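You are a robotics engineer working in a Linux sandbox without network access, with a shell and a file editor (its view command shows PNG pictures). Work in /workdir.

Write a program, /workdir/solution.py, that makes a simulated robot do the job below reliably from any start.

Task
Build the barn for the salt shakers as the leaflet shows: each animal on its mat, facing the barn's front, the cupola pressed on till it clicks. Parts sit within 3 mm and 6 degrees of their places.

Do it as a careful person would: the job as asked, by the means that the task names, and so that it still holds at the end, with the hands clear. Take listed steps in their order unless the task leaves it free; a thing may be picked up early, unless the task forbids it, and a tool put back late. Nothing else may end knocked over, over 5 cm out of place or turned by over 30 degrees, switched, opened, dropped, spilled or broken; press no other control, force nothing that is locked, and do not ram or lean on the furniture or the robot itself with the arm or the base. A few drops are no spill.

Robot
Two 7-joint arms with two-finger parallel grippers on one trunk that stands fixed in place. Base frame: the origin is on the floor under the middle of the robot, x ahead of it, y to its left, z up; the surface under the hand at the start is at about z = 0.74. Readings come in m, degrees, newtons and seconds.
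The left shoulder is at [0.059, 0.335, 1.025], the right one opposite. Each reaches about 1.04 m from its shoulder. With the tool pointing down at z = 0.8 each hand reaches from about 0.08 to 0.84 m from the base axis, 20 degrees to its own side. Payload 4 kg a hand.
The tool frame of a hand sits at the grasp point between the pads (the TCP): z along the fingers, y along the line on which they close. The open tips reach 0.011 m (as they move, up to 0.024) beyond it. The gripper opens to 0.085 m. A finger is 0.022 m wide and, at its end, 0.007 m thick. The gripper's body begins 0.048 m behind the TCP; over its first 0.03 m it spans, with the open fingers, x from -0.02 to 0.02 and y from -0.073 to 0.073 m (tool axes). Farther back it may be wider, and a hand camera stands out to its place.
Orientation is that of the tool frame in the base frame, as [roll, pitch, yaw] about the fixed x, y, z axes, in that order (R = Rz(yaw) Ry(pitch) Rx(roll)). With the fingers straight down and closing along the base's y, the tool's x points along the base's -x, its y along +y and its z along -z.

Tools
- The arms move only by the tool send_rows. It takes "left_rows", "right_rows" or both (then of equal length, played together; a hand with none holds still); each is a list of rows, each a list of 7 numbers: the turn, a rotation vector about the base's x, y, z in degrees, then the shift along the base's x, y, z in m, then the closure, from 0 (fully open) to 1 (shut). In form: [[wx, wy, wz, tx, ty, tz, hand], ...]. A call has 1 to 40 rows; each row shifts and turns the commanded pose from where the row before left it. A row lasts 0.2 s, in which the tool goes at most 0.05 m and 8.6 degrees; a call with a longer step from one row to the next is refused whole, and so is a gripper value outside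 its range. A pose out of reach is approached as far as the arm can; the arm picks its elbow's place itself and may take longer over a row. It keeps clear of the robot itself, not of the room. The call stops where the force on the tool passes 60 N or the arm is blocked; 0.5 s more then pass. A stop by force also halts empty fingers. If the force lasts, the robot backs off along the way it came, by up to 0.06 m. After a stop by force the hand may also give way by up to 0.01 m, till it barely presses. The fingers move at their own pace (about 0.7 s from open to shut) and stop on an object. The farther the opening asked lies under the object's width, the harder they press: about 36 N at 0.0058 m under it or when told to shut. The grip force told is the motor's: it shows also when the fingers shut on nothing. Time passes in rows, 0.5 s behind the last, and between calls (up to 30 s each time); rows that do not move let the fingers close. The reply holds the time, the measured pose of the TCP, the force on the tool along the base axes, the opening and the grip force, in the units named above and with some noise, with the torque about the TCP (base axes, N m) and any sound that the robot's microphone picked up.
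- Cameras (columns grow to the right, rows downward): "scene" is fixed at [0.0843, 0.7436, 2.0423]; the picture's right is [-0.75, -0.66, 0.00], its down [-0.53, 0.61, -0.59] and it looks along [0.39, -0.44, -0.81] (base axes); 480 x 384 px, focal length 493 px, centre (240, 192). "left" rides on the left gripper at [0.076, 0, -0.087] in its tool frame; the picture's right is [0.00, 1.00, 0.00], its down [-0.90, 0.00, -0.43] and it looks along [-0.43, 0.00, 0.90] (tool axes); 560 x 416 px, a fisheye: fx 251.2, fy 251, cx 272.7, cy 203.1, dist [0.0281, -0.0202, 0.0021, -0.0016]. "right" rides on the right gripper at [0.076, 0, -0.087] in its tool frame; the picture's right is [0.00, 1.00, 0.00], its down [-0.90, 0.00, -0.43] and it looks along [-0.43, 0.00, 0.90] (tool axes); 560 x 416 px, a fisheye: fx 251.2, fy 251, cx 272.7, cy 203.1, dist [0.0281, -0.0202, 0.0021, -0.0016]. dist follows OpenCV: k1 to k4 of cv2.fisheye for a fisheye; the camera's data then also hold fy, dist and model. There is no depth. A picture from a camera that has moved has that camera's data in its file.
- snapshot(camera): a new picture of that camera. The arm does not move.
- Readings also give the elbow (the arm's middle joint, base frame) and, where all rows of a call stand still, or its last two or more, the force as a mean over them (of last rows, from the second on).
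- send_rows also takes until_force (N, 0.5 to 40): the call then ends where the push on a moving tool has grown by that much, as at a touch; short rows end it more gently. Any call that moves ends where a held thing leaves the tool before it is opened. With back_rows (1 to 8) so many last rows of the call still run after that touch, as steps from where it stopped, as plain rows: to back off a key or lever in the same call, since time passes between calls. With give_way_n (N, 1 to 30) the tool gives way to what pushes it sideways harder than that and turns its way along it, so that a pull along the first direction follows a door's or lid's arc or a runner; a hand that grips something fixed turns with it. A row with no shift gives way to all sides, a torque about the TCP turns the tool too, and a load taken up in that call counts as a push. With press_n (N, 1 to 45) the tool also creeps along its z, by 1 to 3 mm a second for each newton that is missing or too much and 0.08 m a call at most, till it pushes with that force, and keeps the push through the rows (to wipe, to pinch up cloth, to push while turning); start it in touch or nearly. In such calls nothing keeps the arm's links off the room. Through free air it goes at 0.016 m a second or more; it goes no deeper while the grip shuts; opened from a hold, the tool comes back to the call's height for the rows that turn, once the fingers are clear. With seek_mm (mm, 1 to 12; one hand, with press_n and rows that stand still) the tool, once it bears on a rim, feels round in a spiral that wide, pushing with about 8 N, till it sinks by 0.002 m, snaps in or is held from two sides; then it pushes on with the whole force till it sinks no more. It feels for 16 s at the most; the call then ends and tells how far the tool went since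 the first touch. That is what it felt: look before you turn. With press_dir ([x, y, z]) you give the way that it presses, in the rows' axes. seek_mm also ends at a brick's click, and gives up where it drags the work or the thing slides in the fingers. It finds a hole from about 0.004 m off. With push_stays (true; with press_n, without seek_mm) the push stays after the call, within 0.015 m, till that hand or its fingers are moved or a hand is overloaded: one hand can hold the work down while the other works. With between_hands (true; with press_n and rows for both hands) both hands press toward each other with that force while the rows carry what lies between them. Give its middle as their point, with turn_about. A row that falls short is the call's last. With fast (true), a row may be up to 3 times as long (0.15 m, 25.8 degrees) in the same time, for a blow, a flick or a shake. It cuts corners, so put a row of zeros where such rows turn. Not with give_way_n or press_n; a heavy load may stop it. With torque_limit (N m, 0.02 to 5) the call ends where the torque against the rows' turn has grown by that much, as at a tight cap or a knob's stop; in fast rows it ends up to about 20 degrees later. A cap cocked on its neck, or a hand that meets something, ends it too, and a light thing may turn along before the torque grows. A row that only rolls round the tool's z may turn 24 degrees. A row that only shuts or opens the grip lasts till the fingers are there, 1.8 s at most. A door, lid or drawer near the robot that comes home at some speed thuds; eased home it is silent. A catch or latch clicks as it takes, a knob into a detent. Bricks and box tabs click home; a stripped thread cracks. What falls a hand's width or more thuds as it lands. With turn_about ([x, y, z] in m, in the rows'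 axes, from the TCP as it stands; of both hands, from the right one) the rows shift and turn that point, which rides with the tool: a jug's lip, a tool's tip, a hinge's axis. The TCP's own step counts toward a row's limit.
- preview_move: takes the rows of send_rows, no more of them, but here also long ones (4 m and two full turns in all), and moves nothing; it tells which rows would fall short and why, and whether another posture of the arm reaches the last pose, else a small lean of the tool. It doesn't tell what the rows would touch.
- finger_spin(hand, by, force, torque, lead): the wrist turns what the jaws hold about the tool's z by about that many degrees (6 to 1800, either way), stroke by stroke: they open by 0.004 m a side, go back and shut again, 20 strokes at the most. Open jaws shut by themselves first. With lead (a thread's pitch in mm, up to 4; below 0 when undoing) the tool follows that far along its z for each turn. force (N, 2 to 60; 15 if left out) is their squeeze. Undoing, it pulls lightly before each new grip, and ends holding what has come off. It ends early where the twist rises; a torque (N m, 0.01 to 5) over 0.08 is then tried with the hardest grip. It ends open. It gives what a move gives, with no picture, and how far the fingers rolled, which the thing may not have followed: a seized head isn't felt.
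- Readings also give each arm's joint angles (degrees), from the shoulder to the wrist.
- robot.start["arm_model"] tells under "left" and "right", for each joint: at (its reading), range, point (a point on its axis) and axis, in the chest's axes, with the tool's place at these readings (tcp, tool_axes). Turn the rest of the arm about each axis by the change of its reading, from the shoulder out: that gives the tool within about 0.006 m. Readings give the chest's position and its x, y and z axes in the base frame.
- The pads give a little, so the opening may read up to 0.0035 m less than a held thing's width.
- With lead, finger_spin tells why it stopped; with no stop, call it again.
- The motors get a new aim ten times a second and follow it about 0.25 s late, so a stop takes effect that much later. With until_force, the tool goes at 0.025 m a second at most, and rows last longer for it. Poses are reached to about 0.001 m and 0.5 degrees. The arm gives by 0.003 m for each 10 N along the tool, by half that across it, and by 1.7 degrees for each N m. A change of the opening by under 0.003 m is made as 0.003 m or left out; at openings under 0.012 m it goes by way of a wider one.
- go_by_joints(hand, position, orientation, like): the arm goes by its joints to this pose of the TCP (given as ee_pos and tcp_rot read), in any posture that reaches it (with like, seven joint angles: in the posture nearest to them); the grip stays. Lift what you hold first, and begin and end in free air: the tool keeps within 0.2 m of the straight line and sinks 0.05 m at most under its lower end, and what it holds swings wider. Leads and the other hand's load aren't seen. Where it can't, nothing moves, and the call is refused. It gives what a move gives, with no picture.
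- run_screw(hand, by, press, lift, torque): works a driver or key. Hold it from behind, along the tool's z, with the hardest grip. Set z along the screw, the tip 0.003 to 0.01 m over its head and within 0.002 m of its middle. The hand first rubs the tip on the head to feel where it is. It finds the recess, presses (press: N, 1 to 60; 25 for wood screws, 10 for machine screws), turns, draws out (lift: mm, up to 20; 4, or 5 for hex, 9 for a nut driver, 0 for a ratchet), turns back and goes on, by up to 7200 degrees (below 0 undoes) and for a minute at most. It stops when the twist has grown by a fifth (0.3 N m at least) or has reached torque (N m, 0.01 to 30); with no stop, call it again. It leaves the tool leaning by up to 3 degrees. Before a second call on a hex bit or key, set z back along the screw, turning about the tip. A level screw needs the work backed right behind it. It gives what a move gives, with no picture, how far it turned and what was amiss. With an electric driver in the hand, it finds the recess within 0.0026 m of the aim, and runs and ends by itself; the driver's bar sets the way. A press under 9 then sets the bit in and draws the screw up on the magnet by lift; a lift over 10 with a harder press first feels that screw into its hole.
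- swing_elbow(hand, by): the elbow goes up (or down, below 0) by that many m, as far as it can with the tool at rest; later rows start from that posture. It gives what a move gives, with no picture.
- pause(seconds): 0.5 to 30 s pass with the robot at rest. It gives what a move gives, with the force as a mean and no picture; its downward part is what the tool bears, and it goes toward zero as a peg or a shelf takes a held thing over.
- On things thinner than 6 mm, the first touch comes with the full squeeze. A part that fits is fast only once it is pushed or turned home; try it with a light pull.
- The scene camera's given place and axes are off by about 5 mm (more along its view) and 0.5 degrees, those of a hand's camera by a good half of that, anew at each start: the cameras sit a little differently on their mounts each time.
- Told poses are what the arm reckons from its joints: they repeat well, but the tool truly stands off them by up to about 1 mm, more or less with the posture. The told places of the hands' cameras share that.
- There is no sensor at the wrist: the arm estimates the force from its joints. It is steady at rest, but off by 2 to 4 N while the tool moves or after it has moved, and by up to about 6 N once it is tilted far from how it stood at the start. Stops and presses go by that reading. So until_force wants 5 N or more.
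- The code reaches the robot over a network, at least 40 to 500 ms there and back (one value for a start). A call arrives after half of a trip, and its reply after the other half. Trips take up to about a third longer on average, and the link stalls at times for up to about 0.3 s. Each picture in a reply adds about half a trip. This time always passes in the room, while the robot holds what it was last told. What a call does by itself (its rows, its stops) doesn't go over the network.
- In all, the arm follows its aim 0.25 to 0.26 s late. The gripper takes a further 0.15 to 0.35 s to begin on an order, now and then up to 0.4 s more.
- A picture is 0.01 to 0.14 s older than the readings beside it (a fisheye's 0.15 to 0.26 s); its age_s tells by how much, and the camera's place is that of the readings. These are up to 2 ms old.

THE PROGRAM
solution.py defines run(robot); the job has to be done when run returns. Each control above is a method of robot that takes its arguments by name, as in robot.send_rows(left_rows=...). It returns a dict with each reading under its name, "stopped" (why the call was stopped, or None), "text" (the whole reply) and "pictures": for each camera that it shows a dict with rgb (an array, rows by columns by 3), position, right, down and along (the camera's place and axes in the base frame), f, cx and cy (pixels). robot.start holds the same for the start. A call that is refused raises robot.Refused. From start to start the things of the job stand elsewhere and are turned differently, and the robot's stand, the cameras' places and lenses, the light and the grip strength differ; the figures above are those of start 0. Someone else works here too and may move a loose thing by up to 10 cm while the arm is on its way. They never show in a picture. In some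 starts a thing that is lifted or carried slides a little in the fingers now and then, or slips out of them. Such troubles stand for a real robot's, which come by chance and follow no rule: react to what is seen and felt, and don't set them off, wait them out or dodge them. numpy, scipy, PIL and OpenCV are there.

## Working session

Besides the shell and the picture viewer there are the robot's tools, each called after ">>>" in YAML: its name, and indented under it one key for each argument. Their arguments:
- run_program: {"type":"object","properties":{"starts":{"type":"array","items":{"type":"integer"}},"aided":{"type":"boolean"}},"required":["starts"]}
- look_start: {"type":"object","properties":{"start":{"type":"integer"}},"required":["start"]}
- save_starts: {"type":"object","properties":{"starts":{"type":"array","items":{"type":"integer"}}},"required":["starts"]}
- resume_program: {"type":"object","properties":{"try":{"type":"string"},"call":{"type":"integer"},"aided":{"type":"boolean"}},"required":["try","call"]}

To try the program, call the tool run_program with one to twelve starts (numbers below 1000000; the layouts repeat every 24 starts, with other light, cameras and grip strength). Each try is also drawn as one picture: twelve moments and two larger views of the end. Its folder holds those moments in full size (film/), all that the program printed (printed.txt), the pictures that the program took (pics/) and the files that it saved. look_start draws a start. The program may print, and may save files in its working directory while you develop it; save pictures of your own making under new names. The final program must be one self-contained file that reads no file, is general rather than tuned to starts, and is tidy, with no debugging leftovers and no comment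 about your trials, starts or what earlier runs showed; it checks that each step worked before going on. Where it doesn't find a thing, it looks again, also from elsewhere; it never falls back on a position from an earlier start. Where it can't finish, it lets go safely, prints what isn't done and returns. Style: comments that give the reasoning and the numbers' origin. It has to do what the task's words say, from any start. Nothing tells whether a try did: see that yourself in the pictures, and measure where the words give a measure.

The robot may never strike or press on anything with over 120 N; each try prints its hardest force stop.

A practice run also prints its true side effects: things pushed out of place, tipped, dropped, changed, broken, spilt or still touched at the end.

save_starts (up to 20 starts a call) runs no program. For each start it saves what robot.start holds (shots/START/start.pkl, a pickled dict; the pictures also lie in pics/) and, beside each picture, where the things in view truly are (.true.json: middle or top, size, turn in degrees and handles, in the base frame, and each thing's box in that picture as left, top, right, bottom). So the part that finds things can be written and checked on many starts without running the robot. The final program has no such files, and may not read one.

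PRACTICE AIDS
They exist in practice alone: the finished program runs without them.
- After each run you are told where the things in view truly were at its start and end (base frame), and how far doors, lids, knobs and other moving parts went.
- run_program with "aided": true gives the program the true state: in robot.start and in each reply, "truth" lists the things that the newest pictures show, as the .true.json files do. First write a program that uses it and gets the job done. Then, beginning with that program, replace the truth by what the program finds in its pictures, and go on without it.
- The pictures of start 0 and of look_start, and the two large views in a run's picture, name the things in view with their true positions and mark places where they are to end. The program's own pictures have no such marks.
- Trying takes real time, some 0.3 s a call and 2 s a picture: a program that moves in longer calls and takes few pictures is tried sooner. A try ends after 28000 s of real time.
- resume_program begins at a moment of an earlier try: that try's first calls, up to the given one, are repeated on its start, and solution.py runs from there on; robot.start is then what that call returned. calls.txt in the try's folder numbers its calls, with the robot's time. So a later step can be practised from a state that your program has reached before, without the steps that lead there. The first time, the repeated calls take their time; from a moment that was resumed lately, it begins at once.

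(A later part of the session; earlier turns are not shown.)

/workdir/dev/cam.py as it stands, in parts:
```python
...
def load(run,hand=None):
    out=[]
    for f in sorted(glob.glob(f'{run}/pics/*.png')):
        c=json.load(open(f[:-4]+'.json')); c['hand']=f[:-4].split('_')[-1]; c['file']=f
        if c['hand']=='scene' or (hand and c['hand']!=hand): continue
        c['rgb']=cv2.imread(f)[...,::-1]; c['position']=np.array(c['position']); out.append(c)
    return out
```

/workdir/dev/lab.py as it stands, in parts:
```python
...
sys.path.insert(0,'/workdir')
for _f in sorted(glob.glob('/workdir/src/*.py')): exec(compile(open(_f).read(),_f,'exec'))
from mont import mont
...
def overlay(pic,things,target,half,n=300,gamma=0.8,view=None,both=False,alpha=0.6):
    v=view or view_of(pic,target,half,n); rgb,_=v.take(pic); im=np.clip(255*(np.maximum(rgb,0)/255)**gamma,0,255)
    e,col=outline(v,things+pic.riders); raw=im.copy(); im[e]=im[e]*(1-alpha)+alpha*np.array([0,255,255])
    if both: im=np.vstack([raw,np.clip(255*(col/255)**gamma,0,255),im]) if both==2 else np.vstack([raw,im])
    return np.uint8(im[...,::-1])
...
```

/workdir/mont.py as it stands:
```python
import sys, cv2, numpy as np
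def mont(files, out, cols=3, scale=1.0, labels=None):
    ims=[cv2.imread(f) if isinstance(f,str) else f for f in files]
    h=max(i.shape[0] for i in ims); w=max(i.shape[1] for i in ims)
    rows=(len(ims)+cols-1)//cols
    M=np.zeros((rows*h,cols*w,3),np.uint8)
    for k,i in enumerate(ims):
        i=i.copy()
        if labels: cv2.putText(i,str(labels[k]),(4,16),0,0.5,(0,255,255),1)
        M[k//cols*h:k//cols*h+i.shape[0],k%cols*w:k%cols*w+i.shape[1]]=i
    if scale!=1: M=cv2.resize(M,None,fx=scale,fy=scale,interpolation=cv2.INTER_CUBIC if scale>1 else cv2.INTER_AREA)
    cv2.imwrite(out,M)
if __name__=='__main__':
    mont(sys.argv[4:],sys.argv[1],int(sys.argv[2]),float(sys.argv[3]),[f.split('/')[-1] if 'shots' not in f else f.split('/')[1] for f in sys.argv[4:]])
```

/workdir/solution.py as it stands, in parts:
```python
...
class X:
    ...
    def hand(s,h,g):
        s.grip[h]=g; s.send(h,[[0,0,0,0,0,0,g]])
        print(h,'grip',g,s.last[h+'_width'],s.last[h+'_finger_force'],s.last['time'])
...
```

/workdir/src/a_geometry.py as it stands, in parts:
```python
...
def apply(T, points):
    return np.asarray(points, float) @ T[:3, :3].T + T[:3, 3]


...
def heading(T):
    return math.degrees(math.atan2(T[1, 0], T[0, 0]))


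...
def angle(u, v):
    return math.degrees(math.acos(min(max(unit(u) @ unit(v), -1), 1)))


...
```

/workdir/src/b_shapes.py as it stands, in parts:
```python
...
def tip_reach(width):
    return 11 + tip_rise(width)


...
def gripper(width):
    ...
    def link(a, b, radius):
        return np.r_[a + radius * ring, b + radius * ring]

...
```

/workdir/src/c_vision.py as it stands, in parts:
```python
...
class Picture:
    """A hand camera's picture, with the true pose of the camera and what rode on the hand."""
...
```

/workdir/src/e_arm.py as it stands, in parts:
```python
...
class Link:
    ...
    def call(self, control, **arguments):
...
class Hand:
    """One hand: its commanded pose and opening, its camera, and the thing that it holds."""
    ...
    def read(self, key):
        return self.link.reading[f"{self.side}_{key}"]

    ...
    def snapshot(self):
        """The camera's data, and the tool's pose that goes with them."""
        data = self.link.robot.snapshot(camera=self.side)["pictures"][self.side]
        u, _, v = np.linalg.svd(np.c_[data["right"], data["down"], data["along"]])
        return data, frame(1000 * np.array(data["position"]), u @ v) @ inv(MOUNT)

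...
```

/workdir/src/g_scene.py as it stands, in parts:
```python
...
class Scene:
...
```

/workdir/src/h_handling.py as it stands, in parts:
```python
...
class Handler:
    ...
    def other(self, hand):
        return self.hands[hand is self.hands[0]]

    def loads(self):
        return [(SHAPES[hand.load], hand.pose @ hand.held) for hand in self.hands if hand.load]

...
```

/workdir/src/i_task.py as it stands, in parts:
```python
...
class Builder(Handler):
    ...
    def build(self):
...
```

```bash
cd /workdir && cat > dev/overlay.py <<'E'


# ---- development overlay ----
import pickle, base64, traceback, time as _time
np.set_printoptions(precision=1, suppress=True, linewidth=250)
_D = dict(n=0, t=0.0, truth={}, events=[], ckpt={}, f=None, b=None, pres=[])
def _log(*a):
    print('%4d %6.1f' % (_D['n'], _D['t']), *a, file=_D['f'], flush=True)
def _six(T): return np.r_[T[:3, 3], Rotation.from_matrix(T[:3, :3]).as_rotvec(degrees=True)]
def _xyy(T): return np.array([*T[:3, 3], heading(T)])
class _Spy:
    def __init__(s, r): s._r = r; s.start = r.start; s.Refused = r.Refused
    def __getattr__(s, k):
        f = getattr(s._r, k)
        def g(**a):
            try: r = f(**a)
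            except s._r.Refused as e: _D['n'] += 1; _log('REFUSED', k, e); raise
            _D['n'] += 1; _D['t'] = r.get('time', _D['t'])
            for t in r.get('truth') or []: _D['truth'].setdefault(t['name'], []).append((_D['n'], np.array(t['centre']) * 1000, t.get('yaw')))
            if k == 'snapshot': r['pictures'][a['camera']]['n'] = (_D['n'], a['camera']); return r
            h = 'left' if 'left_rows' in a or a.get('hand') == 'left' else 'right'
            extra = [l for l in r['text'].splitlines() if not l.startswith(('left_', 'right_', 'time', 'chest')) and l.strip()]
            _log('   .', h[0], k if k != 'send_rows' else len(a[h + '_rows']), {x: y for x, y in a.items() if x in ('until_force', 'press_n')} or '', np.array(r[h + '_ee_pos']) * 1000,
                 'F', np.array(r[h + '_ft_force']), 'w%.1f' % (r[h + '_width'] * 1000), 'q', np.round(r[h + '_joint angles']).astype(int), ' | '.join(extra)[:300])
            return r
        return g
def _wrap(cls, name, after=None, before=None):
    old = getattr(cls, name)
    def new(self, *a, **k):
        c = before(self, *a, **k) if before else None
        try: r = old(self, *a, **k)
        except Setback as e: _log('!!', name, e); raise
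        if after: after(self, r, c, *a, **k)
        return r
    setattr(cls, name, new)
_presence = presence
def presence(*a):
    p = _presence(*a); _D['pres'].append(p); return p
def _pic(h, p, c, shot=None): pass
_hp = Hand.picture
def _picture(self, shot=None):
    shot = shot or self.snapshot(); p = _hp(self, shot); p.n = shot[0].get('n'); o = _D['b'].other(self)
    p.meta = (p.n, p.camera, shot[1], self.width, o.pose, o.width); return p
Hand.picture = _picture
def _event(kind, name, T, pictures, **more):
    b = _D['b']; _D['events'].append(dict(kind=kind, name=name, T=T, n=_D['n'], pics=[p.meta for p in pictures], poses=dict(b.scene.poses), supports=dict(b.scene.supports), loads=[(h.load, h.pose @ h.held) for h in b.hands if h.load], **more))
def _refit(s, r, T0, name, pictures, *a, **k):
    _log('refit', name, r, 'p%.2f' % _D['pres'][-1], 'moved', _xyy(inv(T0) @ s.poses[name]), 'at', _xyy(s.poses[name])); _event('refit', name, T0, pictures)
_wrap(Scene, 'refit', _refit, lambda s, name, *a, **k: s.poses[name])
def _search(s, r, c, name, parts, pictures, centre, reach):
    _log('search', name, 'p%.2f' % r[0], None if r[1] is None else _xyy(r[1])); _event('search', name, r[1], pictures)
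_wrap(Scene, 'search', _search)
def _measure(s, r, c, name, guess, pictures, support, *a):
    rel = _six(inv(s.scene.poses['base'] @ STEPS[name].places[0]) @ r) if support else ''
    _log('measure', name, 'views', [p.n[0] for p in pictures], 'p%.2f' % _D['pres'][-1], 'shift', _six(inv(guess) @ r), 'rel', rel); _event('measure', name, r, pictures)
_wrap(Handler, 'measure', _measure, lambda s, name, guess, pictures, *a: _event('guess', name, guess, pictures))
_wrap(Handler, 'lower', lambda s, r, c, *a: _log('lower above %.1f' % r))
def _grip(s, name, hand, grasp, way):
    _log('GRIP', name, hand.side, 'tip', apply(grasp.tool, (0, 0, tip_reach(grasp.width))), 'w', grasp.width, 'lean %.0f' % angle((s.scene.poses[name] @ grasp.tool)[:3, 2], (0, 0, -1)), 'open %.0f margin %.1f' % way[:2])
_wrap(Handler, 'grip', None, _grip)
for _m in ('take', 'place', 'travel', 'turn', 'find'): _wrap(Handler, _m)
def _state(b):
    return dict(scene=b.scene.__dict__, hands=[{k: v for k, v in h.__dict__.items() if k not in ('link', 'arm')} for h in b.hands], own={k: v for k, v in b.__dict__.items() if k not in ('link', 'hands', 'scene')}, clicks=b.link.clicks)
def _save():
    pickle.dump({k: _D[k] for k in ('truth', 'events', 'ckpt')}, open('dev.pkl', 'wb'))
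def _job(title):
    def before(s, *a):
        key = a[0] if a else title
        if (_D['n'], key) not in _D['ckpt']: _D['ckpt'][_D['n'], key] = pickle.dumps(_state(s))
        _log('=====', key); _save()
    return before
_RESUME = None
_STOP = None
def run(robot):
    _D['f'] = open('log.txt', 'w'); t0 = _time.process_time()
    b = _D['b'] = Builder(_Spy(robot))
    for m in ('lay_base', 'fit_in', 'point_vane'): _wrap(Builder, m, None, _job(m))
    if _STOP:
        def halt(s, name):
            if name == _STOP: raise SystemExit
        _wrap(Builder, 'fit_in', None, halt)
    if _RESUME:
        (n, key), blob = pickle.loads(base64.b64decode(_RESUME)); st = pickle.loads(blob); _D['n'] = n
        b.scene.__dict__.update(st['scene']); b.__dict__.update(st['own']); b.link.clicks = st['clicks']
        for h, d in zip(b.hands, st['hands']): h.__dict__.update(d)
        if 'left_ee_pos' not in robot.start: b.link.call('pause', seconds=0.5)
        b.unfold = b.survey = lambda: None
        if key != 'lay_base': b.lay_base = lambda: None
    try: b.build()
    except SystemExit: pass
    except Exception: print(traceback.format_exc()[-600:]); _log(traceback.format_exc())
    _save(); print('calls', _D['n'], 't %.0f' % _D['t'], 'cpu %.0f' % (_time.process_time() - t0))
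E
cat > build.py <<'E'
"python build.py [dev [stop=NAME] [resume=RUN:KEY[:k]]]"
import sys,glob,pickle,base64
s=''.join(open(f).read() for f in sorted(glob.glob('/workdir/src/*.py')))
a=dict(x.split('=') for x in sys.argv[2:])
if sys.argv[1:2]==['dev']:
    o=open('/workdir/dev/overlay.py').read()
    if 'stop' in a: o=o.replace('_STOP = None','_STOP = %r'%a['stop'])
    if 'resume' in a:
        run,key,*k=a['resume'].split(':'); c=pickle.load(open(f'/workdir/runs/{run}/dev.pkl','rb'))['ckpt']
        item=[i for i in c.items() if i[0][1]==key][int(k[0]) if k else 0]; print('resume at call',item[0][0])
        o=o.replace('_RESUME = None','_RESUME = %r'%base64.b64encode(pickle.dumps(item)).decode())
    s+=o
open('/workdir/solution.py','w').write(s); compile(s,'solution.py','exec'); print(len(s.splitlines()),'lines')
E
python build.py dev stop=pig; df -h /workdir | tail -1; du -sh runs
```

```text
1886 lines
/dev/vda        252G  2.1G   80G   3% /
513M	runs
```

>>> run_program:
  starts: [15,0,4,6]
  aided: true

```text
start 15: the program ran to its end; ended at 343 s after 125 calls; force stops 0; side effects: none; picture: runs/010_start15/film.png
truly, at the start (base frame, m): barn base middle [0.56, -0.045, 0.75], turned -84.0 degrees; back wall middle [0.662, 0.27, 0.796], turned -96.0 degrees; end wall middle [0.568, 0.335, 0.8], turned -96.0 degrees; end wall middle [0.557, 0.225, 0.8], turned -96.0 degrees; stall divider middle [0.519, 0.34, 0.776], turned -96.0 degrees; stall divider middle [0.507, 0.231, 0.776], turned -96.0 degrees; stall gate middle [0.473, 0.388, 0.765], turned -96.0 degrees; stall gate middle [0.463, 0.291, 0.765], turned -96.0 degrees; stall gate middle [0.453, 0.193, 0.765], turned -96.0 degrees; barn gable middle [0.612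, 0.275, 0.805], turned -96.0 degrees; loft rail middle [0.413, 0.296, 0.762], turned -96.0 degrees; loft floor middle [0.49, -0.392, 0.76], turned 87.0 degrees; barn roof middle [0.707, -0.353, 0.819], turned 77.0 degrees; weather vane middle [0.712, -0.127, 0.745], turned -17.0 degrees; farm cow shaker middle [0.38, -0.107, 0.77], turned 61.0 degrees; farm pig shaker middle [0.445, 0.085, 0.759], turned 6.0 degrees
truly, at the end (base frame, m): barn base middle [0.56, -0.045, 0.75], turned -84.0 degrees; back wall middle [0.606, -0.04, 0.8], turned -84.0 degrees; end wall middle [0.552, 0.079, 0.804], turned 6.0 degrees; end wall middle [0.578, -0.169, 0.804], turned 5.0 degrees; stall divider middle [0.519, 0.34, 0.776], turned -96.0 degrees; stall divider middle [0.507, 0.231, 0.776], turned -96.0 degrees; stall gate middle [0.473, 0.388, 0.765], turned -96.0 degrees; stall gate middle [0.463, 0.291, 0.765], turned -96.0 degrees; stall gate middle [0.453, 0.193, 0.765], turned -96.0 degrees; barn gable middle [0.612, 0.275, 0.805], turned -96.0 degrees; loft rail middle [0.413, 0.296, 0.762], turned -96.0 degrees; loft floor middle [0.49, -0.392, 0.76], turned 87.0 degrees; barn roof middle [0.707, -0.353, 0.819], turned 77.0 degrees; weather vane middle [0.719, -0.13, 0.745], turned 6.0 degrees; farm cow shaker middle [0.551, 0.037, 0.79], turned -84.0 degrees; farm pig shaker middle [0.445, 0.085, 0.759], turned 6.0 degrees
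calls 125 t 343 cpu 71

start 0: the program ran to its end; ended at 156 s after 51 calls; force stops 0; side effects: none; picture: runs/010_start0/film.png
truly, at the start (base frame, m): barn base middle [0.679, -0.002, 0.75], turned 152.0 degrees; back wall middle [0.674, 0.39, 0.796], turned -86.0 degrees; end wall middle [0.571, 0.437, 0.8], turned -86.0 degrees; end wall middle [0.579, 0.327, 0.8], turned -86.0 degrees; stall divider middle [0.521, 0.433, 0.776], turned -86.0 degrees; stall divider middle [0.529, 0.324, 0.776], turned -86.0 degrees; stall gate middle [0.468, 0.472, 0.765], turned -86.0 degrees; stall gate middle [0.475, 0.375, 0.765], turned -86.0 degrees; stall gate middle [0.483, 0.277, 0.765], turned -86.0 degrees; barn gable middle [0.625, 0.386, 0.805], turned -86.0 degrees; loft rail middle [0.425, 0.371, 0.762], turned -86.0 degrees; loft floor middle [0.532, -0.29, 0.76], turned 83.0 degrees; barn roof middle [0.811, -0.313, 0.819], turned 100.0 degrees; weather vane middle [0.679, 0.168, 0.745], turned -178.0 degrees; farm cow shaker middle [0.539, 0.167, 0.77], turned -115.0 degrees; farm pig shaker middle [0.463, 0.053, 0.759], turned -105.0 degrees
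truly, at the end (base frame, m): barn base middle [0.679, -0.002, 0.75], turned 152.0 degrees; back wall middle [0.674, 0.39, 0.796], turned -86.0 degrees; end wall middle [0.571, 0.437, 0.8], turned -86.0 degrees; end wall middle [0.579, 0.327, 0.8], turned -86.0 degrees; stall divider middle [0.521, 0.433, 0.776], turned -86.0 degrees; stall divider middle [0.529, 0.324, 0.776], turned -86.0 degrees; stall gate middle [0.468, 0.472, 0.765], turned -86.0 degrees; stall gate middle [0.483, 0.277, 0.765], turned -86.0 degrees; barn gable middle [0.625, 0.386, 0.805], turned -86.0 degrees; loft rail middle [0.425, 0.371, 0.762], turned -86.0 degrees; loft floor middle [0.532, -0.29, 0.76], turned 83.0 degrees; barn roof middle [0.811, -0.313, 0.819], turned 100.0 degrees; weather vane middle [0.679, 0.168, 0.745], turned -178.0 degrees; farm cow shaker middle [0.539, 0.168, 0.77], turned -115.0 degrees; farm pig shaker middle [0.463, 0.053, 0.759], turned -105.0 degrees; farm rabbit shaker middle [0.417, -0.235, 0.776], turned -150.0 degrees
Setback with the base: the fingers closed to 29 mm on the cow, not to 26.
Setback with the base: the fingers closed to 29 mm on the cow, not to 26.
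Setback with the base: the fingers closed to 29 mm on the cow, not to 26.
Setback with the base: the fingers closed to 29 mm on the cow, not to 26.
Not done: the base, the back wall, the right end wall, the left end wall, the cow, the pig, the rabbit, the right divider, the left divider, the right gate, the middle gate, the left gate, the loft, the gable, the hen, the owl, the rail, the roof, the cupola, the vane, the vane's turn
calls 51 t 156 cpu 64

start 4: the program ran to its end; ended at 154 s after 50 calls; force stops 0; side effects: none; picture: runs/010_start4/film.png
truly, at the start (base frame, m): barn base middle [0.872, -0.087, 0.75], turned 127.0 degrees; back wall middle [0.714, 0.297, 0.796], turned -78.0 degrees; end wall middle [0.604, 0.329, 0.8], turned -78.0 degrees; end wall middle [0.628, 0.222, 0.8], turned -78.0 degrees; stall divider middle [0.555, 0.319, 0.776], turned -78.0 degrees; stall divider middle [0.579, 0.211, 0.776], turned -78.0 degrees; stall gate middle [0.497, 0.35, 0.765], turned -78.0 degrees; stall gate middle [0.518, 0.254, 0.765], turned -78.0 degrees; stall gate middle [0.539, 0.159, 0.765], turned -78.0 degrees; barn gable middle [0.665, 0.286, 0.805], turned -78.0 degrees; loft rail middle [0.469, 0.244, 0.762], turned -78.0 degrees; loft floor middle [0.631, -0.381, 0.76], turned -97.0 degrees; barn roof middle [0.82, -0.408, 0.819], turned -77.0 degrees; weather vane middle [0.616, -0.151, 0.745], turned -103.0 degrees; farm cow shaker middle [0.591, 0.041, 0.77], turned -113.0 degrees; farm pig shaker middle [0.47, -0.052, 0.759], turned 43.0 degrees
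truly, at the end (base frame, m): barn base middle [0.872, -0.087, 0.75], turned 127.0 degrees; back wall middle [0.714, 0.297, 0.796], turned -78.0 degrees; end wall middle [0.604, 0.329, 0.8], turned -78.0 degrees; end wall middle [0.628, 0.222, 0.8], turned -78.0 degrees; stall divider middle [0.555, 0.319, 0.776], turned -78.0 degrees; stall divider middle [0.579, 0.211, 0.776], turned -78.0 degrees; barn gable middle [0.665, 0.286, 0.805], turned -78.0 degrees; loft rail middle [0.469, 0.244, 0.762], turned -78.0 degrees; loft floor middle [0.631, -0.381, 0.76], turned -97.0 degrees; barn roof middle [0.82, -0.408, 0.819], turned -77.0 degrees; weather vane middle [0.616, -0.151, 0.745], turned -103.0 degrees; farm cow shaker middle [0.589, 0.038, 0.77], turned -114.0 degrees; farm pig shaker middle [0.47, -0.052, 0.759], turned 43.0 degrees; farm rabbit shaker middle [0.477, -0.384, 0.776], turned -139.0 degrees; farm hen shaker middle [0.445, -0.256, 0.771], turned -90.0 degrees; farm owl shaker middle [0.632, -0.062, 0.774], turned -86.0 degrees
Setback with the base: the fingers closed to 29 mm on the cow, not to 26.
Setback with the base: the fingers closed to 29 mm on the cow, not to 26.
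Setback with the base: the fingers closed to 29 mm on the cow, not to 26.
Setback with the base: the fingers closed to 29 mm on the cow, not to 26.
Not done: the base, the back wall, the right end wall, the left end wall, the cow, the pig, the rabbit, the right divider, the left divider, the right gate, the middle gate, the left gate, the loft, the gable, the hen, the owl, the rail, the roof, the cupola, the vane, the vane's turn
calls 50 t 154 cpu 69

start 6: the program ran to its end; ended at 228 s after 75 calls; force stops 0; side effects: none; picture: runs/010_start6/film.png
truly, at the start (base frame, m): barn base middle [0.702, -0.037, 0.75], turned 178.0 degrees; back wall middle [0.746, 0.286, 0.796], turned -92.0 degrees; end wall middle [0.648, 0.345, 0.8], turned -92.0 degrees; end wall middle [0.644, 0.235, 0.8], turned -92.0 degrees; stall divider middle [0.598, 0.346, 0.776], turned -92.0 degrees; stall divider middle [0.594, 0.236, 0.776], turned -92.0 degrees; stall gate middle [0.549, 0.391, 0.765], turned -92.0 degrees; stall gate middle [0.546, 0.293, 0.765], turned -92.0 degrees; stall gate middle [0.543, 0.195, 0.765], turned -92.0 degrees; barn gable middle [0.696, 0.288, 0.805], turned -92.0 degrees; loft rail middle [0.496, 0.294, 0.762], turned -92.0 degrees; loft floor middle [0.597, -0.376, 0.76], turned -98.0 degrees; barn roof middle [0.874, -0.262, 0.819], turned 100.0 degrees; weather vane middle [0.531, -0.185, 0.745], turned 161.0 degrees; farm cow shaker middle [0.492, -0.008, 0.77], turned -89.0 degrees; farm pig shaker middle [0.416, -0.011, 0.759], turned -128.0 degrees
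truly, at the end (base frame, m): barn base middle [0.611, -0.039, 0.75], turned -90.0 degrees; back wall middle [0.713, 0.287, 0.787], turned -92.0 degrees; end wall middle [0.648, 0.344, 0.8], turned -92.0 degrees; end wall middle [0.644, 0.235, 0.8], turned -92.0 degrees; stall divider middle [0.598, 0.346, 0.776], turned -92.0 degrees; stall divider middle [0.594, 0.236, 0.776], turned -92.0 degrees; stall gate middle [0.549, 0.391, 0.765], turned -92.0 degrees; stall gate middle [0.546, 0.293, 0.765], turned -92.0 degrees; stall gate middle [0.543, 0.195, 0.765], turned -92.0 degrees; barn gable middle [0.676, 0.289, 0.803], turned -92.0 degrees; loft rail middle [0.496, 0.294, 0.762], turned -92.0 degrees; loft floor middle [0.597, -0.376, 0.76], turned -98.0 degrees; barn roof middle [0.874, -0.262, 0.819], turned 100.0 degrees; weather vane middle [0.444, -0.227, 0.745], turned -1.0 degrees; farm cow shaker middle [0.492, -0.008, 0.77], turned -89.0 degrees; farm pig shaker middle [0.416, -0.011, 0.759], turned -128.0 degrees
Setback with the back wall: the left hand was stopped: stopped in row 4 (left hand): the held thing left the tool; the commanded pose is now the measured one.
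line 1004, in follow
    raise Setback(f"the {self.side} hand was stopped: {stopped}")
<run_path>.Setback: the left hand was stopped: stopped in row 4 (left hand): the held thing left the tool; the commanded pose is now the measured one

During handling of the above exception, another exception occurred:

Traceback (most recent call last):
  File "solution.py", line 1883, in run
    try: b.build()
         ~~~~~~~^^
  File "solution.py", line 1785, in build
    self.recover()
    ~~~~~~~~~~~~^^
  File "solution.py", line 1773, in recover
    raise RuntimeError("holding")
RuntimeError: holding

calls 75 t 228 cpu 64
```

```bash
cd /workdir; cut -c1-210 runs/010_start6/log.txt | tail -n 75
```

```text
  52  167.6    . r 4  [618.  -40.8 881.4] F [-0.5  0.7 -8.1] w74.1 q [ 34  58  24  46 -23  86 -16] right joints allow a turn about the tool's z of: [170.0, -210.0]
  53  172.7    . r 21 {'until_force': 7} [618.1 -40.6 785.8] F [ 1.1  2.4 -5.2] w74.1 q [ 35  63  24  52 -25  74 -13] right joints allow a turn about the tool's z of: [170.0, -210.0]
  54  177.3    . l 17  [526.1 122.8 882.3] F [-0.7  0.5  0.9] w85.3 q [ -8  36 -34 100   7  38 -53] left joints allow a turn about the tool's z of: [280.0, -170.0]
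  56  177.3 measure base views [56, 55] p0.85 shift [ 1.  -0.2 -7.1  7.4  0.1 -0. ] rel 
  57  183.2    . r 16  [620.7 -39.2 789.3] F [-0.7  2.4 -6. ] w74.1 q [ 30  70  23  36 -26  90 -16] right joints allow a turn about the tool's z of: [160.0, -200.0]
  59  183.2 measure base views [59, 58] p0.86 shift [-0.1  0.  -0.3  2.2 -0.1  0. ] rel 
  60  187.3    . r 7  [621.4 -39.2 789.2] F [ 0.8  3.2 -5.2] w74.1 q [ 29  73  22  30 -26  94 -17] right joints allow a turn about the tool's z of: [160.0, -200.0]
  61  190.1    . r 9 {'until_force': 8} [621.  -39.4 774.2] F [ 1.8  2.6 -4.3] w74.1 q [ 29  74  22  31 -26  93 -17] right joints allow a turn about the tool's z of: [160.0, -200.0]
  61  190.1 lower above -0.4
  62  191.7    . r 1  [621.  -39.3 774.4] F [ 1.   1.4 -0.1] w76.5 q [ 29  74  22  31 -26  93 -17] right joints allow a turn about the tool's z of: [160.0, -200.0]
  63  197.6    . r 12  [638.9 -39.3 849.3] F [-0.4  2.5 -1.6] w76.8 q [ 23  81 -41   1  34 113 -26] right joints allow a turn about the tool's z of: [10.0, -20.0]
  66  203.3    . l 17  [ 369.6  489.7 1109.8] F [-0.5  0.1 -0.1] w85.3 q [-71   9 -50  88   7  86  50] left joints allow a turn about the tool's z of: [180.0, -230.0]
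  66  203.3 measure base views [65, 64] p0.90 shift [-0.3  0.1 -1.   0.2  0.2  0.2] rel 
  66  203.3 ===== back wall
  67  209.4    . r 21  [ 369.7 -489.5 1111.5] F [ 0.3  2.5 -0.6] w85.3 q [-85  17 -76  88  17  89  38] right joints allow a turn about the tool's z of: [230.0, -180.0]
  68  211.1    . r 4  [ 370.1 -490.2 1110.2] F [ 1.4  2.4 -0.8] w85.3 q [-86  17 -77  88  16  88  39] right joints allow a turn about the tool's z of: [230.0, -180.0]
  69  216.2    . l 21  [747.7 307.9 916.1] F [-1.   1.4  0. ] w22.4 q [ -8  65 -17  24   1  93 -88] left joints allow a turn about the tool's z of: [270.0, -90.0]
  70  216.2 refit rack True p0.83 moved [ 0.5  0.7  0.  -0. ] at [621.6 289.3 756.  -91.9]
  70  216.2 GRIP back wall left tip [ 2.1  0.  68.3] w 8 lean 15 open 22 margin 7.0
  71  218.8    . l 4  [748.  307.2 915.9] F [-1.6  1.1  0. ] w22.4 q [ -8  65 -17  24   1  93 -88] left joints allow a turn about the tool's z of: [270.0, -90.0]
  72  222.8    . l 15 {'until_force': 7} [747.8 289.8 848.7] F [-0.4  2.4  0.4] w22.4 q [ -8  66 -17  34   1  82 -88] left joints allow a turn about the tool's z of: [280.0, -90.0]
  73  224.3    . l 1  [747.7 289.9 849.1] F [-1.9  1.2  0.8] w8.2 q [ -7  67 -17  33   1  82 -88] left joints allow a turn about the tool's z of: [280.0, -90.0]
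  74  226.0    . l 4  [748.4 289.  865.1] F [-1.6  2.2  0.3] w8.2 q [ -7  66 -17  32   0  84 -88] left joints allow a turn about the tool's z of: [270.0, -90.0]
  75  227.8    . l 24  [748.3 289.2 916.8] F [-0.7  2.5 -0.5] w0.0 q [ -6  65 -16  24   0  92 -89] left joints allow a turn about the tool's z of: [270.0, -90.0] | stopped in row 4 (left hand): the held thing l
  75  227.8 !! travel the left hand was stopped: stopped in row 4 (left hand): the held thing left the tool; the commanded pose is now the measured one
  75  227.8 !! place the left hand was stopped: stopped in row 4 (left hand): the held thing left the tool; the commanded pose is now the measured one
  75  227.8 !! fit_in the left hand was stopped: stopped in row 4 (left hand): the held thing left the tool; the commanded pose is now the measured one
  75  227.8 !! fit_in the left hand was stopped: stopped in row 4 (left hand): the held thing left the tool; the commanded pose is now the measured one
  75  227.8 Traceback (most recent call last):
  File "solution.py", line 1781, in build
    job()
    ~~~^^
  File "solution.py", line 1825, in new
    try: r = old(self, *a, **k)
             ~~~^^^^^^^^^^^^^^^
  File "solution.py", line 1825, in new
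    try: r = old(self, *a, **k)
             ~~~^^^^^^^^^^^^^^^
  File "solution.py", line 1756, in fit_in
    self.carry(name, lambda: [self.scene.poses["base"] @ place for place in places], support)
    ~~~~~~~~~~^^^^^^^^^^^^^^^^^^^^^^^^^^^^^^^^^^^^^^^^^^^^^^^^^^^^^^^^^^^^^^^^^^^^^^^^^^^^^^^
  File "solution.py", line 1573, in carry
    self.place(plan.hand, plan.grasp, lambda: goals()[plan.goal], support)
    ~~~~~~~~~~^^^^^^^^^^^^^^^^^^^^^^^^^^^^^^^^^^^^^^^^^^^^^^^^^^^^^^^^^^^^
  File "solution.py", line 1825, in new
    try: r = old(self, *a, **k)
             ~~~^^^^^^^^^^^^^^^
  File "solution.py", line 1547, in place
    tool = self.line_up(hand, goal, support)
  File "solution.py", line 1514, in line_up
    self.travel(hand, hover(name, goal(), self.scene.room()) @ inv(hand.held))
    ~~~~~~~~~~~^^^^^^^^^^^^^^^^^^^^^^^^^^^^^^^^^^^^^^^^^^^^^^^^^^^^^^^^^^^^^^^
  File "solution.py", line 1825, in new
    try: r = old(self, *a, **k)
             ~~~^^^^^^^^^^^^^^^
  File "solution.py", line 1350, in travel
    hand.follow(path or [hand.aim])
    ~~~~~~~~~~~^^^^^^^^^^^^^^^^^^^^
  File "solution.py", line 1004, in follow
    raise Setback(f"the {self.side} hand was stopped: {stopped}")
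<run_path>.Setback: the left hand was stopped: stopped in row 4 (left hand): the held thing left the tool; the commanded pose is now the measured one

During handling of the above exception, another exception occurred:

Traceback (most recent call last):
  File "solution.py", line 1883, in run
    try: b.build()
         ~~~~~~~^^
  File "solution.py", line 1785, in build
    self.recover()
    ~~~~~~~~~~~~^^
  File "solution.py", line 1773, in recover
    raise RuntimeError("holding")
RuntimeError: holding
```

View /workdir/runs/010_start6/film.png

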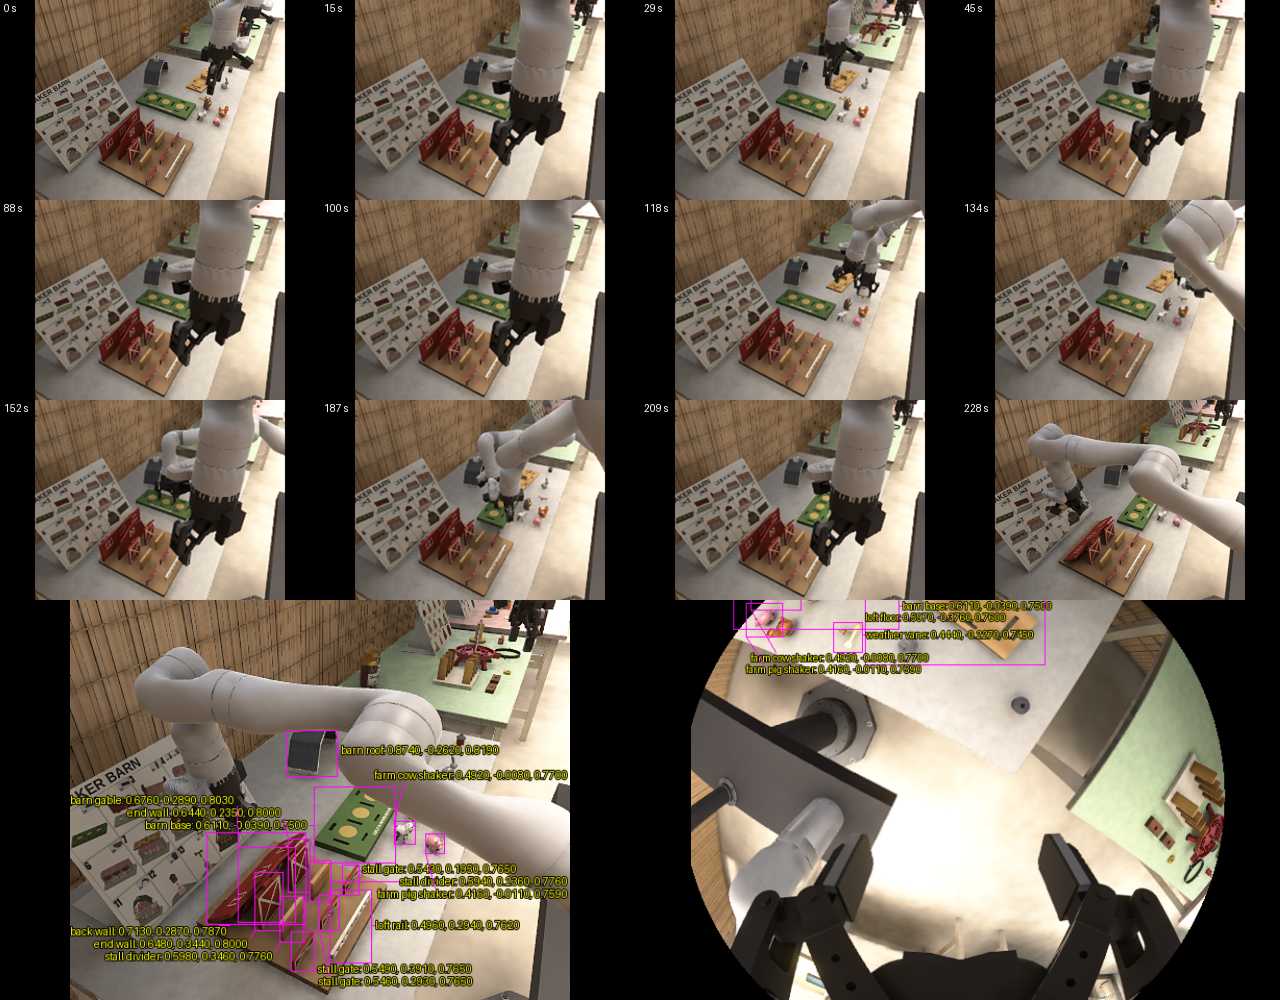

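```bash
cd /workdir && grep -v "   \. " runs/010_start15/log.txt | cut -c1-170; grep -A6 "GRIP vane" runs/010_start15/log.txt | cut -c1-110; grep -A4 "GRIP cow" runs/010_start15/log.txt runs/010_start0/log.txt -h | cut -c1-110 | head -12; ls -l --time-style=full-iso runs/010_start*/pics/000_left.png runs/010_start*/film.png | cut -c30-
```

```text
  20   47.0 search rack p0.82 [537.2 282.7 756.  -96.1]
  20   47.0 search base p0.88 [560. -45. 760. -84.]
  20   47.0 search loft p0.83 [ 490.  -392.6  750.    86.8]
  20   47.0 search roof p0.76 [ 706.1 -352.7  750.    77.4]
  20   47.0 search leaflet p0.12 [ 731.5 -770.4  746.    24.4]
  20   47.0 search owl p0.73 [ 372.3 -168.9  740.   -85.6]
  20   47.0 search hen p0.86 [ 375.9 -242.1  740.   -90.3]
  20   47.0 search pig p0.66 [444.3  90.  740.    5.2]
  20   47.0 search cupola p0.88 [ 367.3 -431.9  740.  -119.9]
  20   47.0 search rabbit p0.71 [ 383.8 -342.1  740.   -98.5]
  20   47.0 search cow p0.65 [ 375.2 -103.4  740.    60.8]
  20   47.0 search vane p0.82 [ 714.  -119.3  746.2  -15.6]
  20   47.0 ===== lay_base
  22   85.9 refit vane True p0.88 moved [0.3 0.  0.  0.1] at [ 714.3 -119.5  746.2  -16.3]
  22   85.9 GRIP vane right tip [ 0.  -2.4 21. ] w 52.2 lean 0 open 59 margin 8.0
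  34  109.8 measure vane views [34, 33] p0.83 shift [-0.3  0.4 -0.2  1.1  0.4 -0.2] rel 
  36  114.4 lower above 0.0
  41  125.1 measure vane views [40, 39] p0.80 shift [ 0.8 -0.2 -0.1  0.2  0.2 -0.1] rel 
  41  125.1 ===== back wall
  45  135.3 refit rack True p0.75 moved [-0.7  0.4  0.  -0.1] at [537.7 283.3 756.  -96.2]
  45  135.3 GRIP back wall left tip [-0.  0. 68.] w 8 lean 0 open 22 margin 7.0
  55  162.6 refit base True p0.87 moved [-0.3 -0.   0.  -0.1] at [559.9 -44.7 760.  -84.1]
  55  162.6 measure back wall views [55, 54] p0.89 shift [-0.2 -0.   0.5  0.7 -0.  -0.1] rel [-0.2 -0.3 16.5  0.7  0.1  0.1]
  57  167.8 lower above 0.8
  63  181.8 refit base True p0.89 moved [0.  0.1 0.  0. ] at [560.  -44.7 760.  -84.1]
  63  181.8 measure back wall views [61, 60] p0.90 shift [-0.1  0.  -0.1  0.3  0.   0. ] rel [-0.3 -0.2  0.7  0.2  0.  -0.1]
  63  181.8 ===== right end wall
  65  188.4 refit rack True p0.79 moved [ 1.  -0.7  0.  -0. ] at [536.9 282.3 756.  -96.2]
  65  188.4 GRIP right end wall left tip [-15.9   0.   72.3] w 8 lean 15 open 28 margin 8.0
  75  218.4 refit base True p0.92 moved [ 0.7 -0.2  0.   0.1] at [559.9 -45.4 760.  -84. ]
  75  218.4 measure right end wall views [75, 74] p0.92 shift [-0.6  0.3  0.1 -0.   0.   0.2] rel [-7.4  1.8 17.5 -0.   0.   0.2]
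  78  225.1 lower above 0.2
  83  234.1 refit base True p0.93 moved [ 0.2 -0.1  0.  -0. ] at [559.8 -45.7 760.  -84.1]
  83  234.1 measure right end wall views [82, 81] p0.94 shift [-0.2 -0.3  0.3 -0.  -0.  -0.2] rel [ 0.2 -0.2  0.5 -0.  -0.  -0.5]
  83  234.1 ===== left end wall
  85  243.1 refit rack True p0.75 moved [-0.2 -0.   0.  -0. ] at [536.9 282.5 756.  -96.3]
  85  243.1 GRIP left end wall left tip [ 0.  0. 72.] w 8 lean 0 open 28 margin 8.0
  96  273.7 refit base True p0.91 moved [-0.4 -0.2  0.   0.1] at [559.6 -45.3 760.  -84. ]
  96  273.7 measure left end wall views [96, 95] p0.92 shift [-1.   1.7  0.7 -0.1  0.1 -0.5] rel [-7.1  1.3 17.9 -0.3  0.1 -0.6]
  98  279.1 lower above 0.8
 104  289.5 refit base True p0.92 moved [-0.1  0.1  0.  -0. ] at [559.7 -45.2 760.  -84. ]
 104  289.5 measure left end wall views [103, 102] p0.93 shift [0.1 0.3 0.1 0.2 0.  0.1] rel [-0.   0.2  0.9 -0.  -0.   0. ]
 104  289.5 ===== cow
 107  299.6 refit cow True p0.63 moved [-1.8  0.5  0.   1.4] at [ 373.9 -104.7  740.    62.2]
 107  299.6 refit owl True p0.71 moved [ 0.5 -0.9  0.  -0.8] at [ 371.4 -169.5  740.   -86.4]
 107  299.6 GRIP cow left tip [ -0.  -16.4  41.6] w 23.7 lean 18 open 44 margin 8.0
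 117  326.3 refit base True p0.87 moved [-0.1  0.1  0.   0.1] at [559.8 -45.1 760.  -83.9]
 117  326.3 measure cow views [117, 116] p0.60 shift [ 0.3 -0.8 -0.5  0.6  0.1 -1.2] rel [ 0.2 -0.2 16.3  0.5  0.3 -1.3]
 119  331.9 lower above -0.1
 125  342.6 refit base True p0.88 moved [ 0.1  0.1  0.  -0. ] at [559.8 -45.2 760.  -83.9]
 125  342.6 measure cow views [124, 123] p0.74 shift [ 0.4 -1.   0.3  0.4 -0.  -0.3] rel [ 0.8 -0.2  0.2  0.4 -0.  -0.6]
  22   85.9 GRIP vane right tip [ 0.  -2.4 21. ] w 52.2 lean 0 open 59 margin 8.0
  23   87.5    . r 4  [ 708.7 -138.5  838.8] F [ 0.3  0.  -1.1] w59.2 q [  27   64   36   43  -32   80 -110] r
  24   91.2    . r 15 {'until_force': 7} [ 708.9 -138.9  768.1] F [-1.3  0.9 -0.5] w59.2 q [  27   68   34   4
  25   93.5    . r 8 {'until_force': 7} [ 709.1 -138.9  758.8] F [-2.1 -0.5  3.8] w59.5 q [  27   69   34   47
  26   94.3    . r 1  [ 709.1 -138.9  758.9] F [-1.1  0.   1.4] w59.2 q [  27   69   34   47  -34   71 -108] r
  27   96.4    . r 1  [ 709.5 -138.3  760.5] F [-1.2 -1.2  5.2] w52.0 q [  27   69   34   47  -34   71 -108] r
  28   97.9    . r 4  [ 708.6 -138.6  773.8] F [ 0.1 -0.3 -0.5] w52.0 q [  28   68   34   47  -33   72 -108] r
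 107  299.6 GRIP cow left tip [ -0.  -16.4  41.6] w 23.7 lean 18 open 44 margin 8.0
 108  301.3    . l 4  [ 414.4 -126.2  870.7] F [ 0.7 -1.1 -2.1] w44.0 q [ 58  60  29  46 -28  96 -99] left joi
 109  305.0    . l 15 {'until_force': 7} [ 394.8 -116.   803.5] F [ 1.8 -1.8 -0.4] w44.0 q [ 60  62  28  57 -2
 110  306.9    . l 1  [ 395.  -115.9  803.9] F [ 1.8 -2.   0.1] w20.8 q [ 60  61  28  57 -29  85 -97] left joi
 111  308.3    . l 4  [ 395.6 -116.6  820.1] F [ 1.9 -1.1 -1.7] w20.8 q [ 60  60  28  56 -28  87 -97] left joi
--
  23   92.9 GRIP cow left tip [-0.   5.  25.2] w 25.8 lean 0 open 46 margin 8.0
  24   95.1    . l 4  [549.  163.4 859.4] F [-2.  -0.9  0.6] w46.4 q [16 39 -4 87  3 55  5] left joints allow 
  25   98.9    . l 15 {'until_force': 7} [548.7 163.3 789.2] F [-0.4 -1.   2.3] w46.4 q [17 45 -3 90  3 45  4]
  26  100.5    . l 1  [548.8 163.2 789.5] F [-0.7 -1.   2.2] w29.2 q [17 45 -3 90  3 45  4] left joints allow 
  27  102.2    . l 1  [548.8 163.2 789.5] F [-0.6 -0.9  2.2] w45.7 q [17 45 -3 90  3 45  4] left joints allow 
--
723 1970-01-01 00:00:00.000000000 +0000 runs/010_start0/film.png
487 1970-01-01 00:00:00.000000000 +0000 runs/010_start0/pics/000_left.png
209 1970-01-01 00:00:00.000000000 +0000 runs/010_start15/film.png
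818 1970-01-01 00:00:00.000000000 +0000 runs/010_start15/pics/000_left.png
773 1970-01-01 00:00:00.000000000 +0000 runs/010_start4/film.png
868 1970-01-01 00:00:00.000000000 +0000 runs/010_start4/pics/000_left.png
643 1970-01-01 00:00:00.000000000 +0000 runs/010_start6/film.png
375 1970-01-01 00:00:00.000000000 +0000 runs/010_start6/pics/000_left.png
```

```bash
cd /workdir && cat >> dev/lab.py <<'E'
def devrun(r): return pickle.load(open(f'/workdir/runs/{r}/dev.pkl','rb'))
def load_pic(r,meta):
    (n,side),cam,tool,w,op,ow=meta; fs=glob.glob(f'/workdir/runs/{r}/pics/{n:03d}_{side}.png'); f=fs[0]
    d=json.load(open(f[:-3]+'json')); d['rgb']=cv2.imread(f)[...,::-1]
    p=Picture(d,cam,[(gripper(round(w)),tool),(gripper(round(ow)),op),(WRIST,op)]); p.n=(n,side); return p
def event(r,kind,name,k=0):
    e=[e for e in devrun(r)['events'] if e['kind']==kind and e['name']==name][k]
    sc=Scene(); sc.poses,sc.supports=e['poses'],e['supports']
    return e,sc,[load_pic(r,m) for m in e['pics']]
E
cat > t.py <<'E'
exec(open('dev/lab.py').read())
ims=[]
for r in ('010_start15','010_start0','010_start4','010_start6'):
    e,sc,P=event(r,'search','leaflet'); print([p.n for p in P])
    ims.append(np.hstack([cv2.resize(np.uint8(p.rgb[...,::-1]),None,fx=.6,fy=.6) for p in P[:3]]))
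cv2.imwrite('v/a.png',np.vstack(ims))
E
python t.py; grep -h "search leaflet" runs/010*/log.txt
```

```text
  19   51.1 search leaflet p0.11 [1083.2  311.5  746.   103.8]
  20   47.0 search leaflet p0.12 [ 731.5 -770.4  746.    24.4]
  20   50.0 search leaflet p0.16 [ 745.9 -782.2  746.    22.4]
  20   53.0 search leaflet p0.12 [1237.5  -20.9  746.    10.1]Traceback (most recent call last):
  File "/workdir/t.py", line 4, in <module>
    e,sc,P=event(r,'search','leaflet'); print([p.n for p in P])
           ~~~~~^^^^^^^^^^^^^^^^^^^^^^
  File "<string>", line 162, in event
  File "<string>", line 156, in load_pic
IndexError: list index out of range
```

View /workdir/v/a.png

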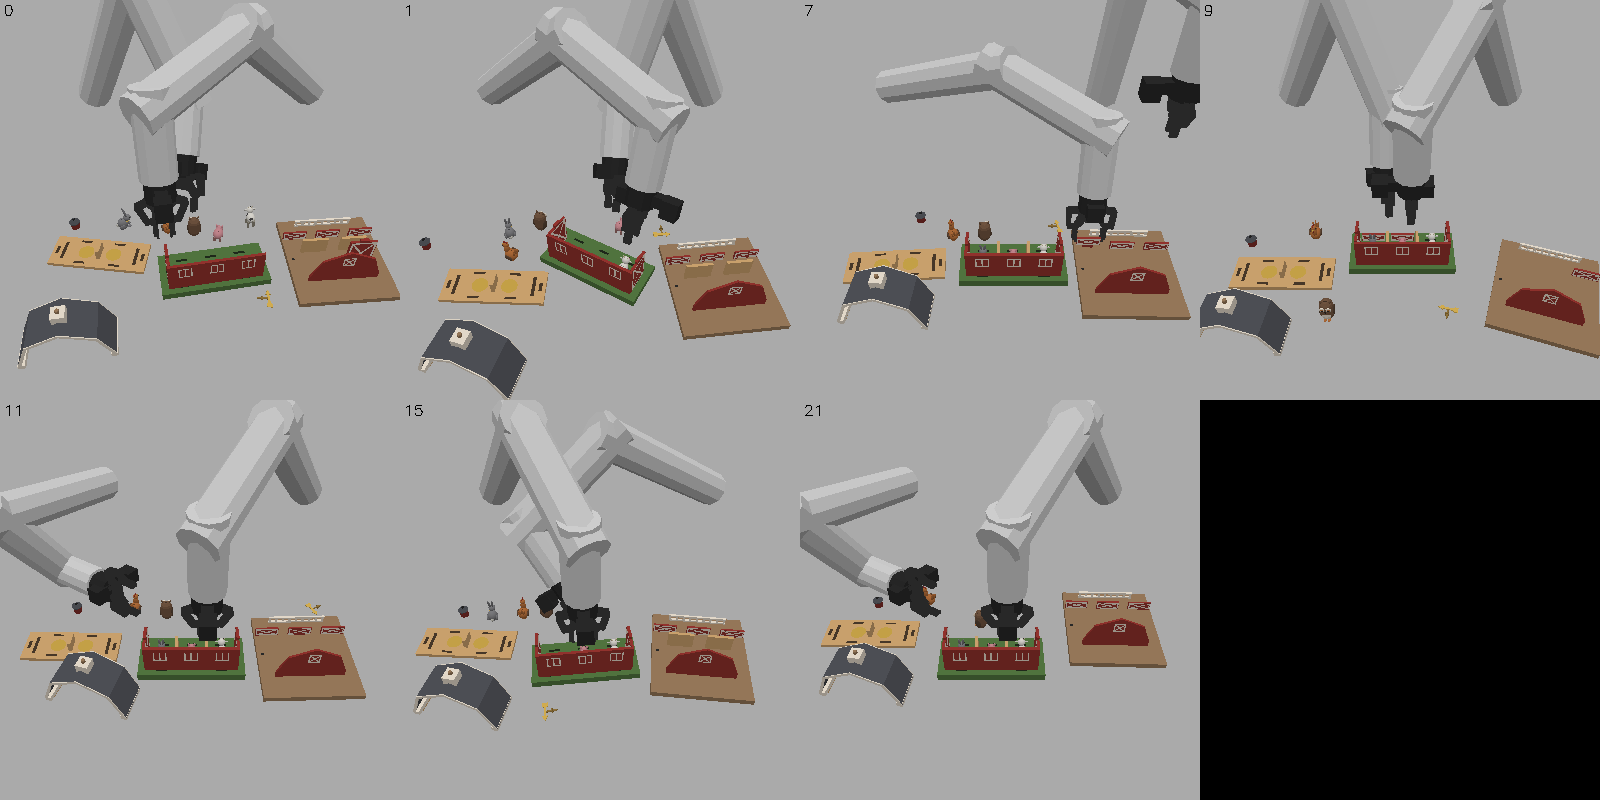

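```bash
cd /workdir && ls runs/010_start15/pics/*.png | xargs -n1 basename | tr '\n' ' '; head -24 runs/010_start15/calls.txt | tr '\n' ';'; python -c "
exec(open('dev/lab.py').read())
print([m[0] for m in devrun('010_start15')['events'][0]['pics']])"; head -c 600 runs/010_start15/pics/000_left.json
```

```text
000_left.png 000_right.png 000_scene.png 008_left.png 010_left.png 013_left.png 019_right.png 021_right.png 024_right.png 026_right.png 029_right.png 044_left.png 045_right.png 051_left.png 052_right.png 059_left.png 071_right.png 072_left.png 078_right.png 079_left.png 084_left.png 096_right.png 097_left.png 103_right.png 104_left.png 109_left.png 121_right.png 122_left.png 128_right.png 129_left.png 134_left.png 145_right.png 146_left.png 152_right.png 153_left.png 1 1.8 s send_rows;2 3.2 s send_rows;3 8.6 s go_by_joints;4 13.5 s go_by_joints;5 18.3 s send_rows;6 18.4 s snapshot;7 22.0 s send_rows;8 22.1 s snapshot;9 26.0 s send_rows;10 26.2 s snapshot;11 31.7 s send_rows;12 36.5 s send_rows;13 38.0 s send_rows;14 38.1 s snapshot;15 40.8 s send_rows;16 41.1 s snapshot;17 44.4 s send_rows;18 44.5 s snapshot;19 47.0 s send_rows;20 47.2 s snapshot;21 85.9 s send_rows;22 86.0 s snapshot;23 87.5 s send_rows;24 91.2 s send_rows;[(6, 'left'), (8, 'left'), (10, 'left'), (14, 'right'), (16, 'right'), (18, 'right'), (20, 'right')]
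{"position": [0.4324, 0.1891, 1.0863], "right": [0.0016, 1.0, -0.0002], "down": [0.9024, -0.0014, 0.4311], "along": [0.4311, -0.0009, -0.9024], "f": 251.2, "cx": 272.7, "cy": 203.1, "fy": 251.0, "dist": [0.0281, -0.0202, 0.0021, -0.0016], "model": "fisheye", "age_s": 0.163}
```

```bash
cd /workdir && python - <<'E'
p='dev/lab.py'; s=open(p).read()
s=s.replace("fs=glob.glob(f'/workdir/runs/{r}/pics/{n:03d}_{side}.png'); f=fs[0]","f=picfile(r,n); assert side in f")
s+='''
def picfile(r,n):
    calls=[int(l.split()[0]) for l in open(f'/workdir/runs/{r}/calls.txt') if 'snapshot' in l]
    fs=sorted((f for f in glob.glob(f'/workdir/runs/{r}/pics/*.png') if '/000_' not in f),key=lambda f:int(os.path.basename(f).split('_')[0]))
    return dict(zip(calls[::-1],fs[::-1]))[n]
'''
open(p,'w').write(s)
E
python t.py
```

```text
[(6, 'left'), (8, 'left'), (10, 'left'), (14, 'right'), (16, 'right'), (18, 'right'), (20, 'right')]
[(6, 'left'), (8, 'left'), (10, 'left'), (13, 'right'), (15, 'right'), (17, 'right'), (19, 'right')]
[(6, 'left'), (8, 'left'), (10, 'left'), (14, 'right'), (16, 'right'), (18, 'right'), (20, 'right')]
[(6, 'left'), (8, 'left'), (10, 'left'), (14, 'right'), (16, 'right'), (18, 'right'), (20, 'right')]
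```

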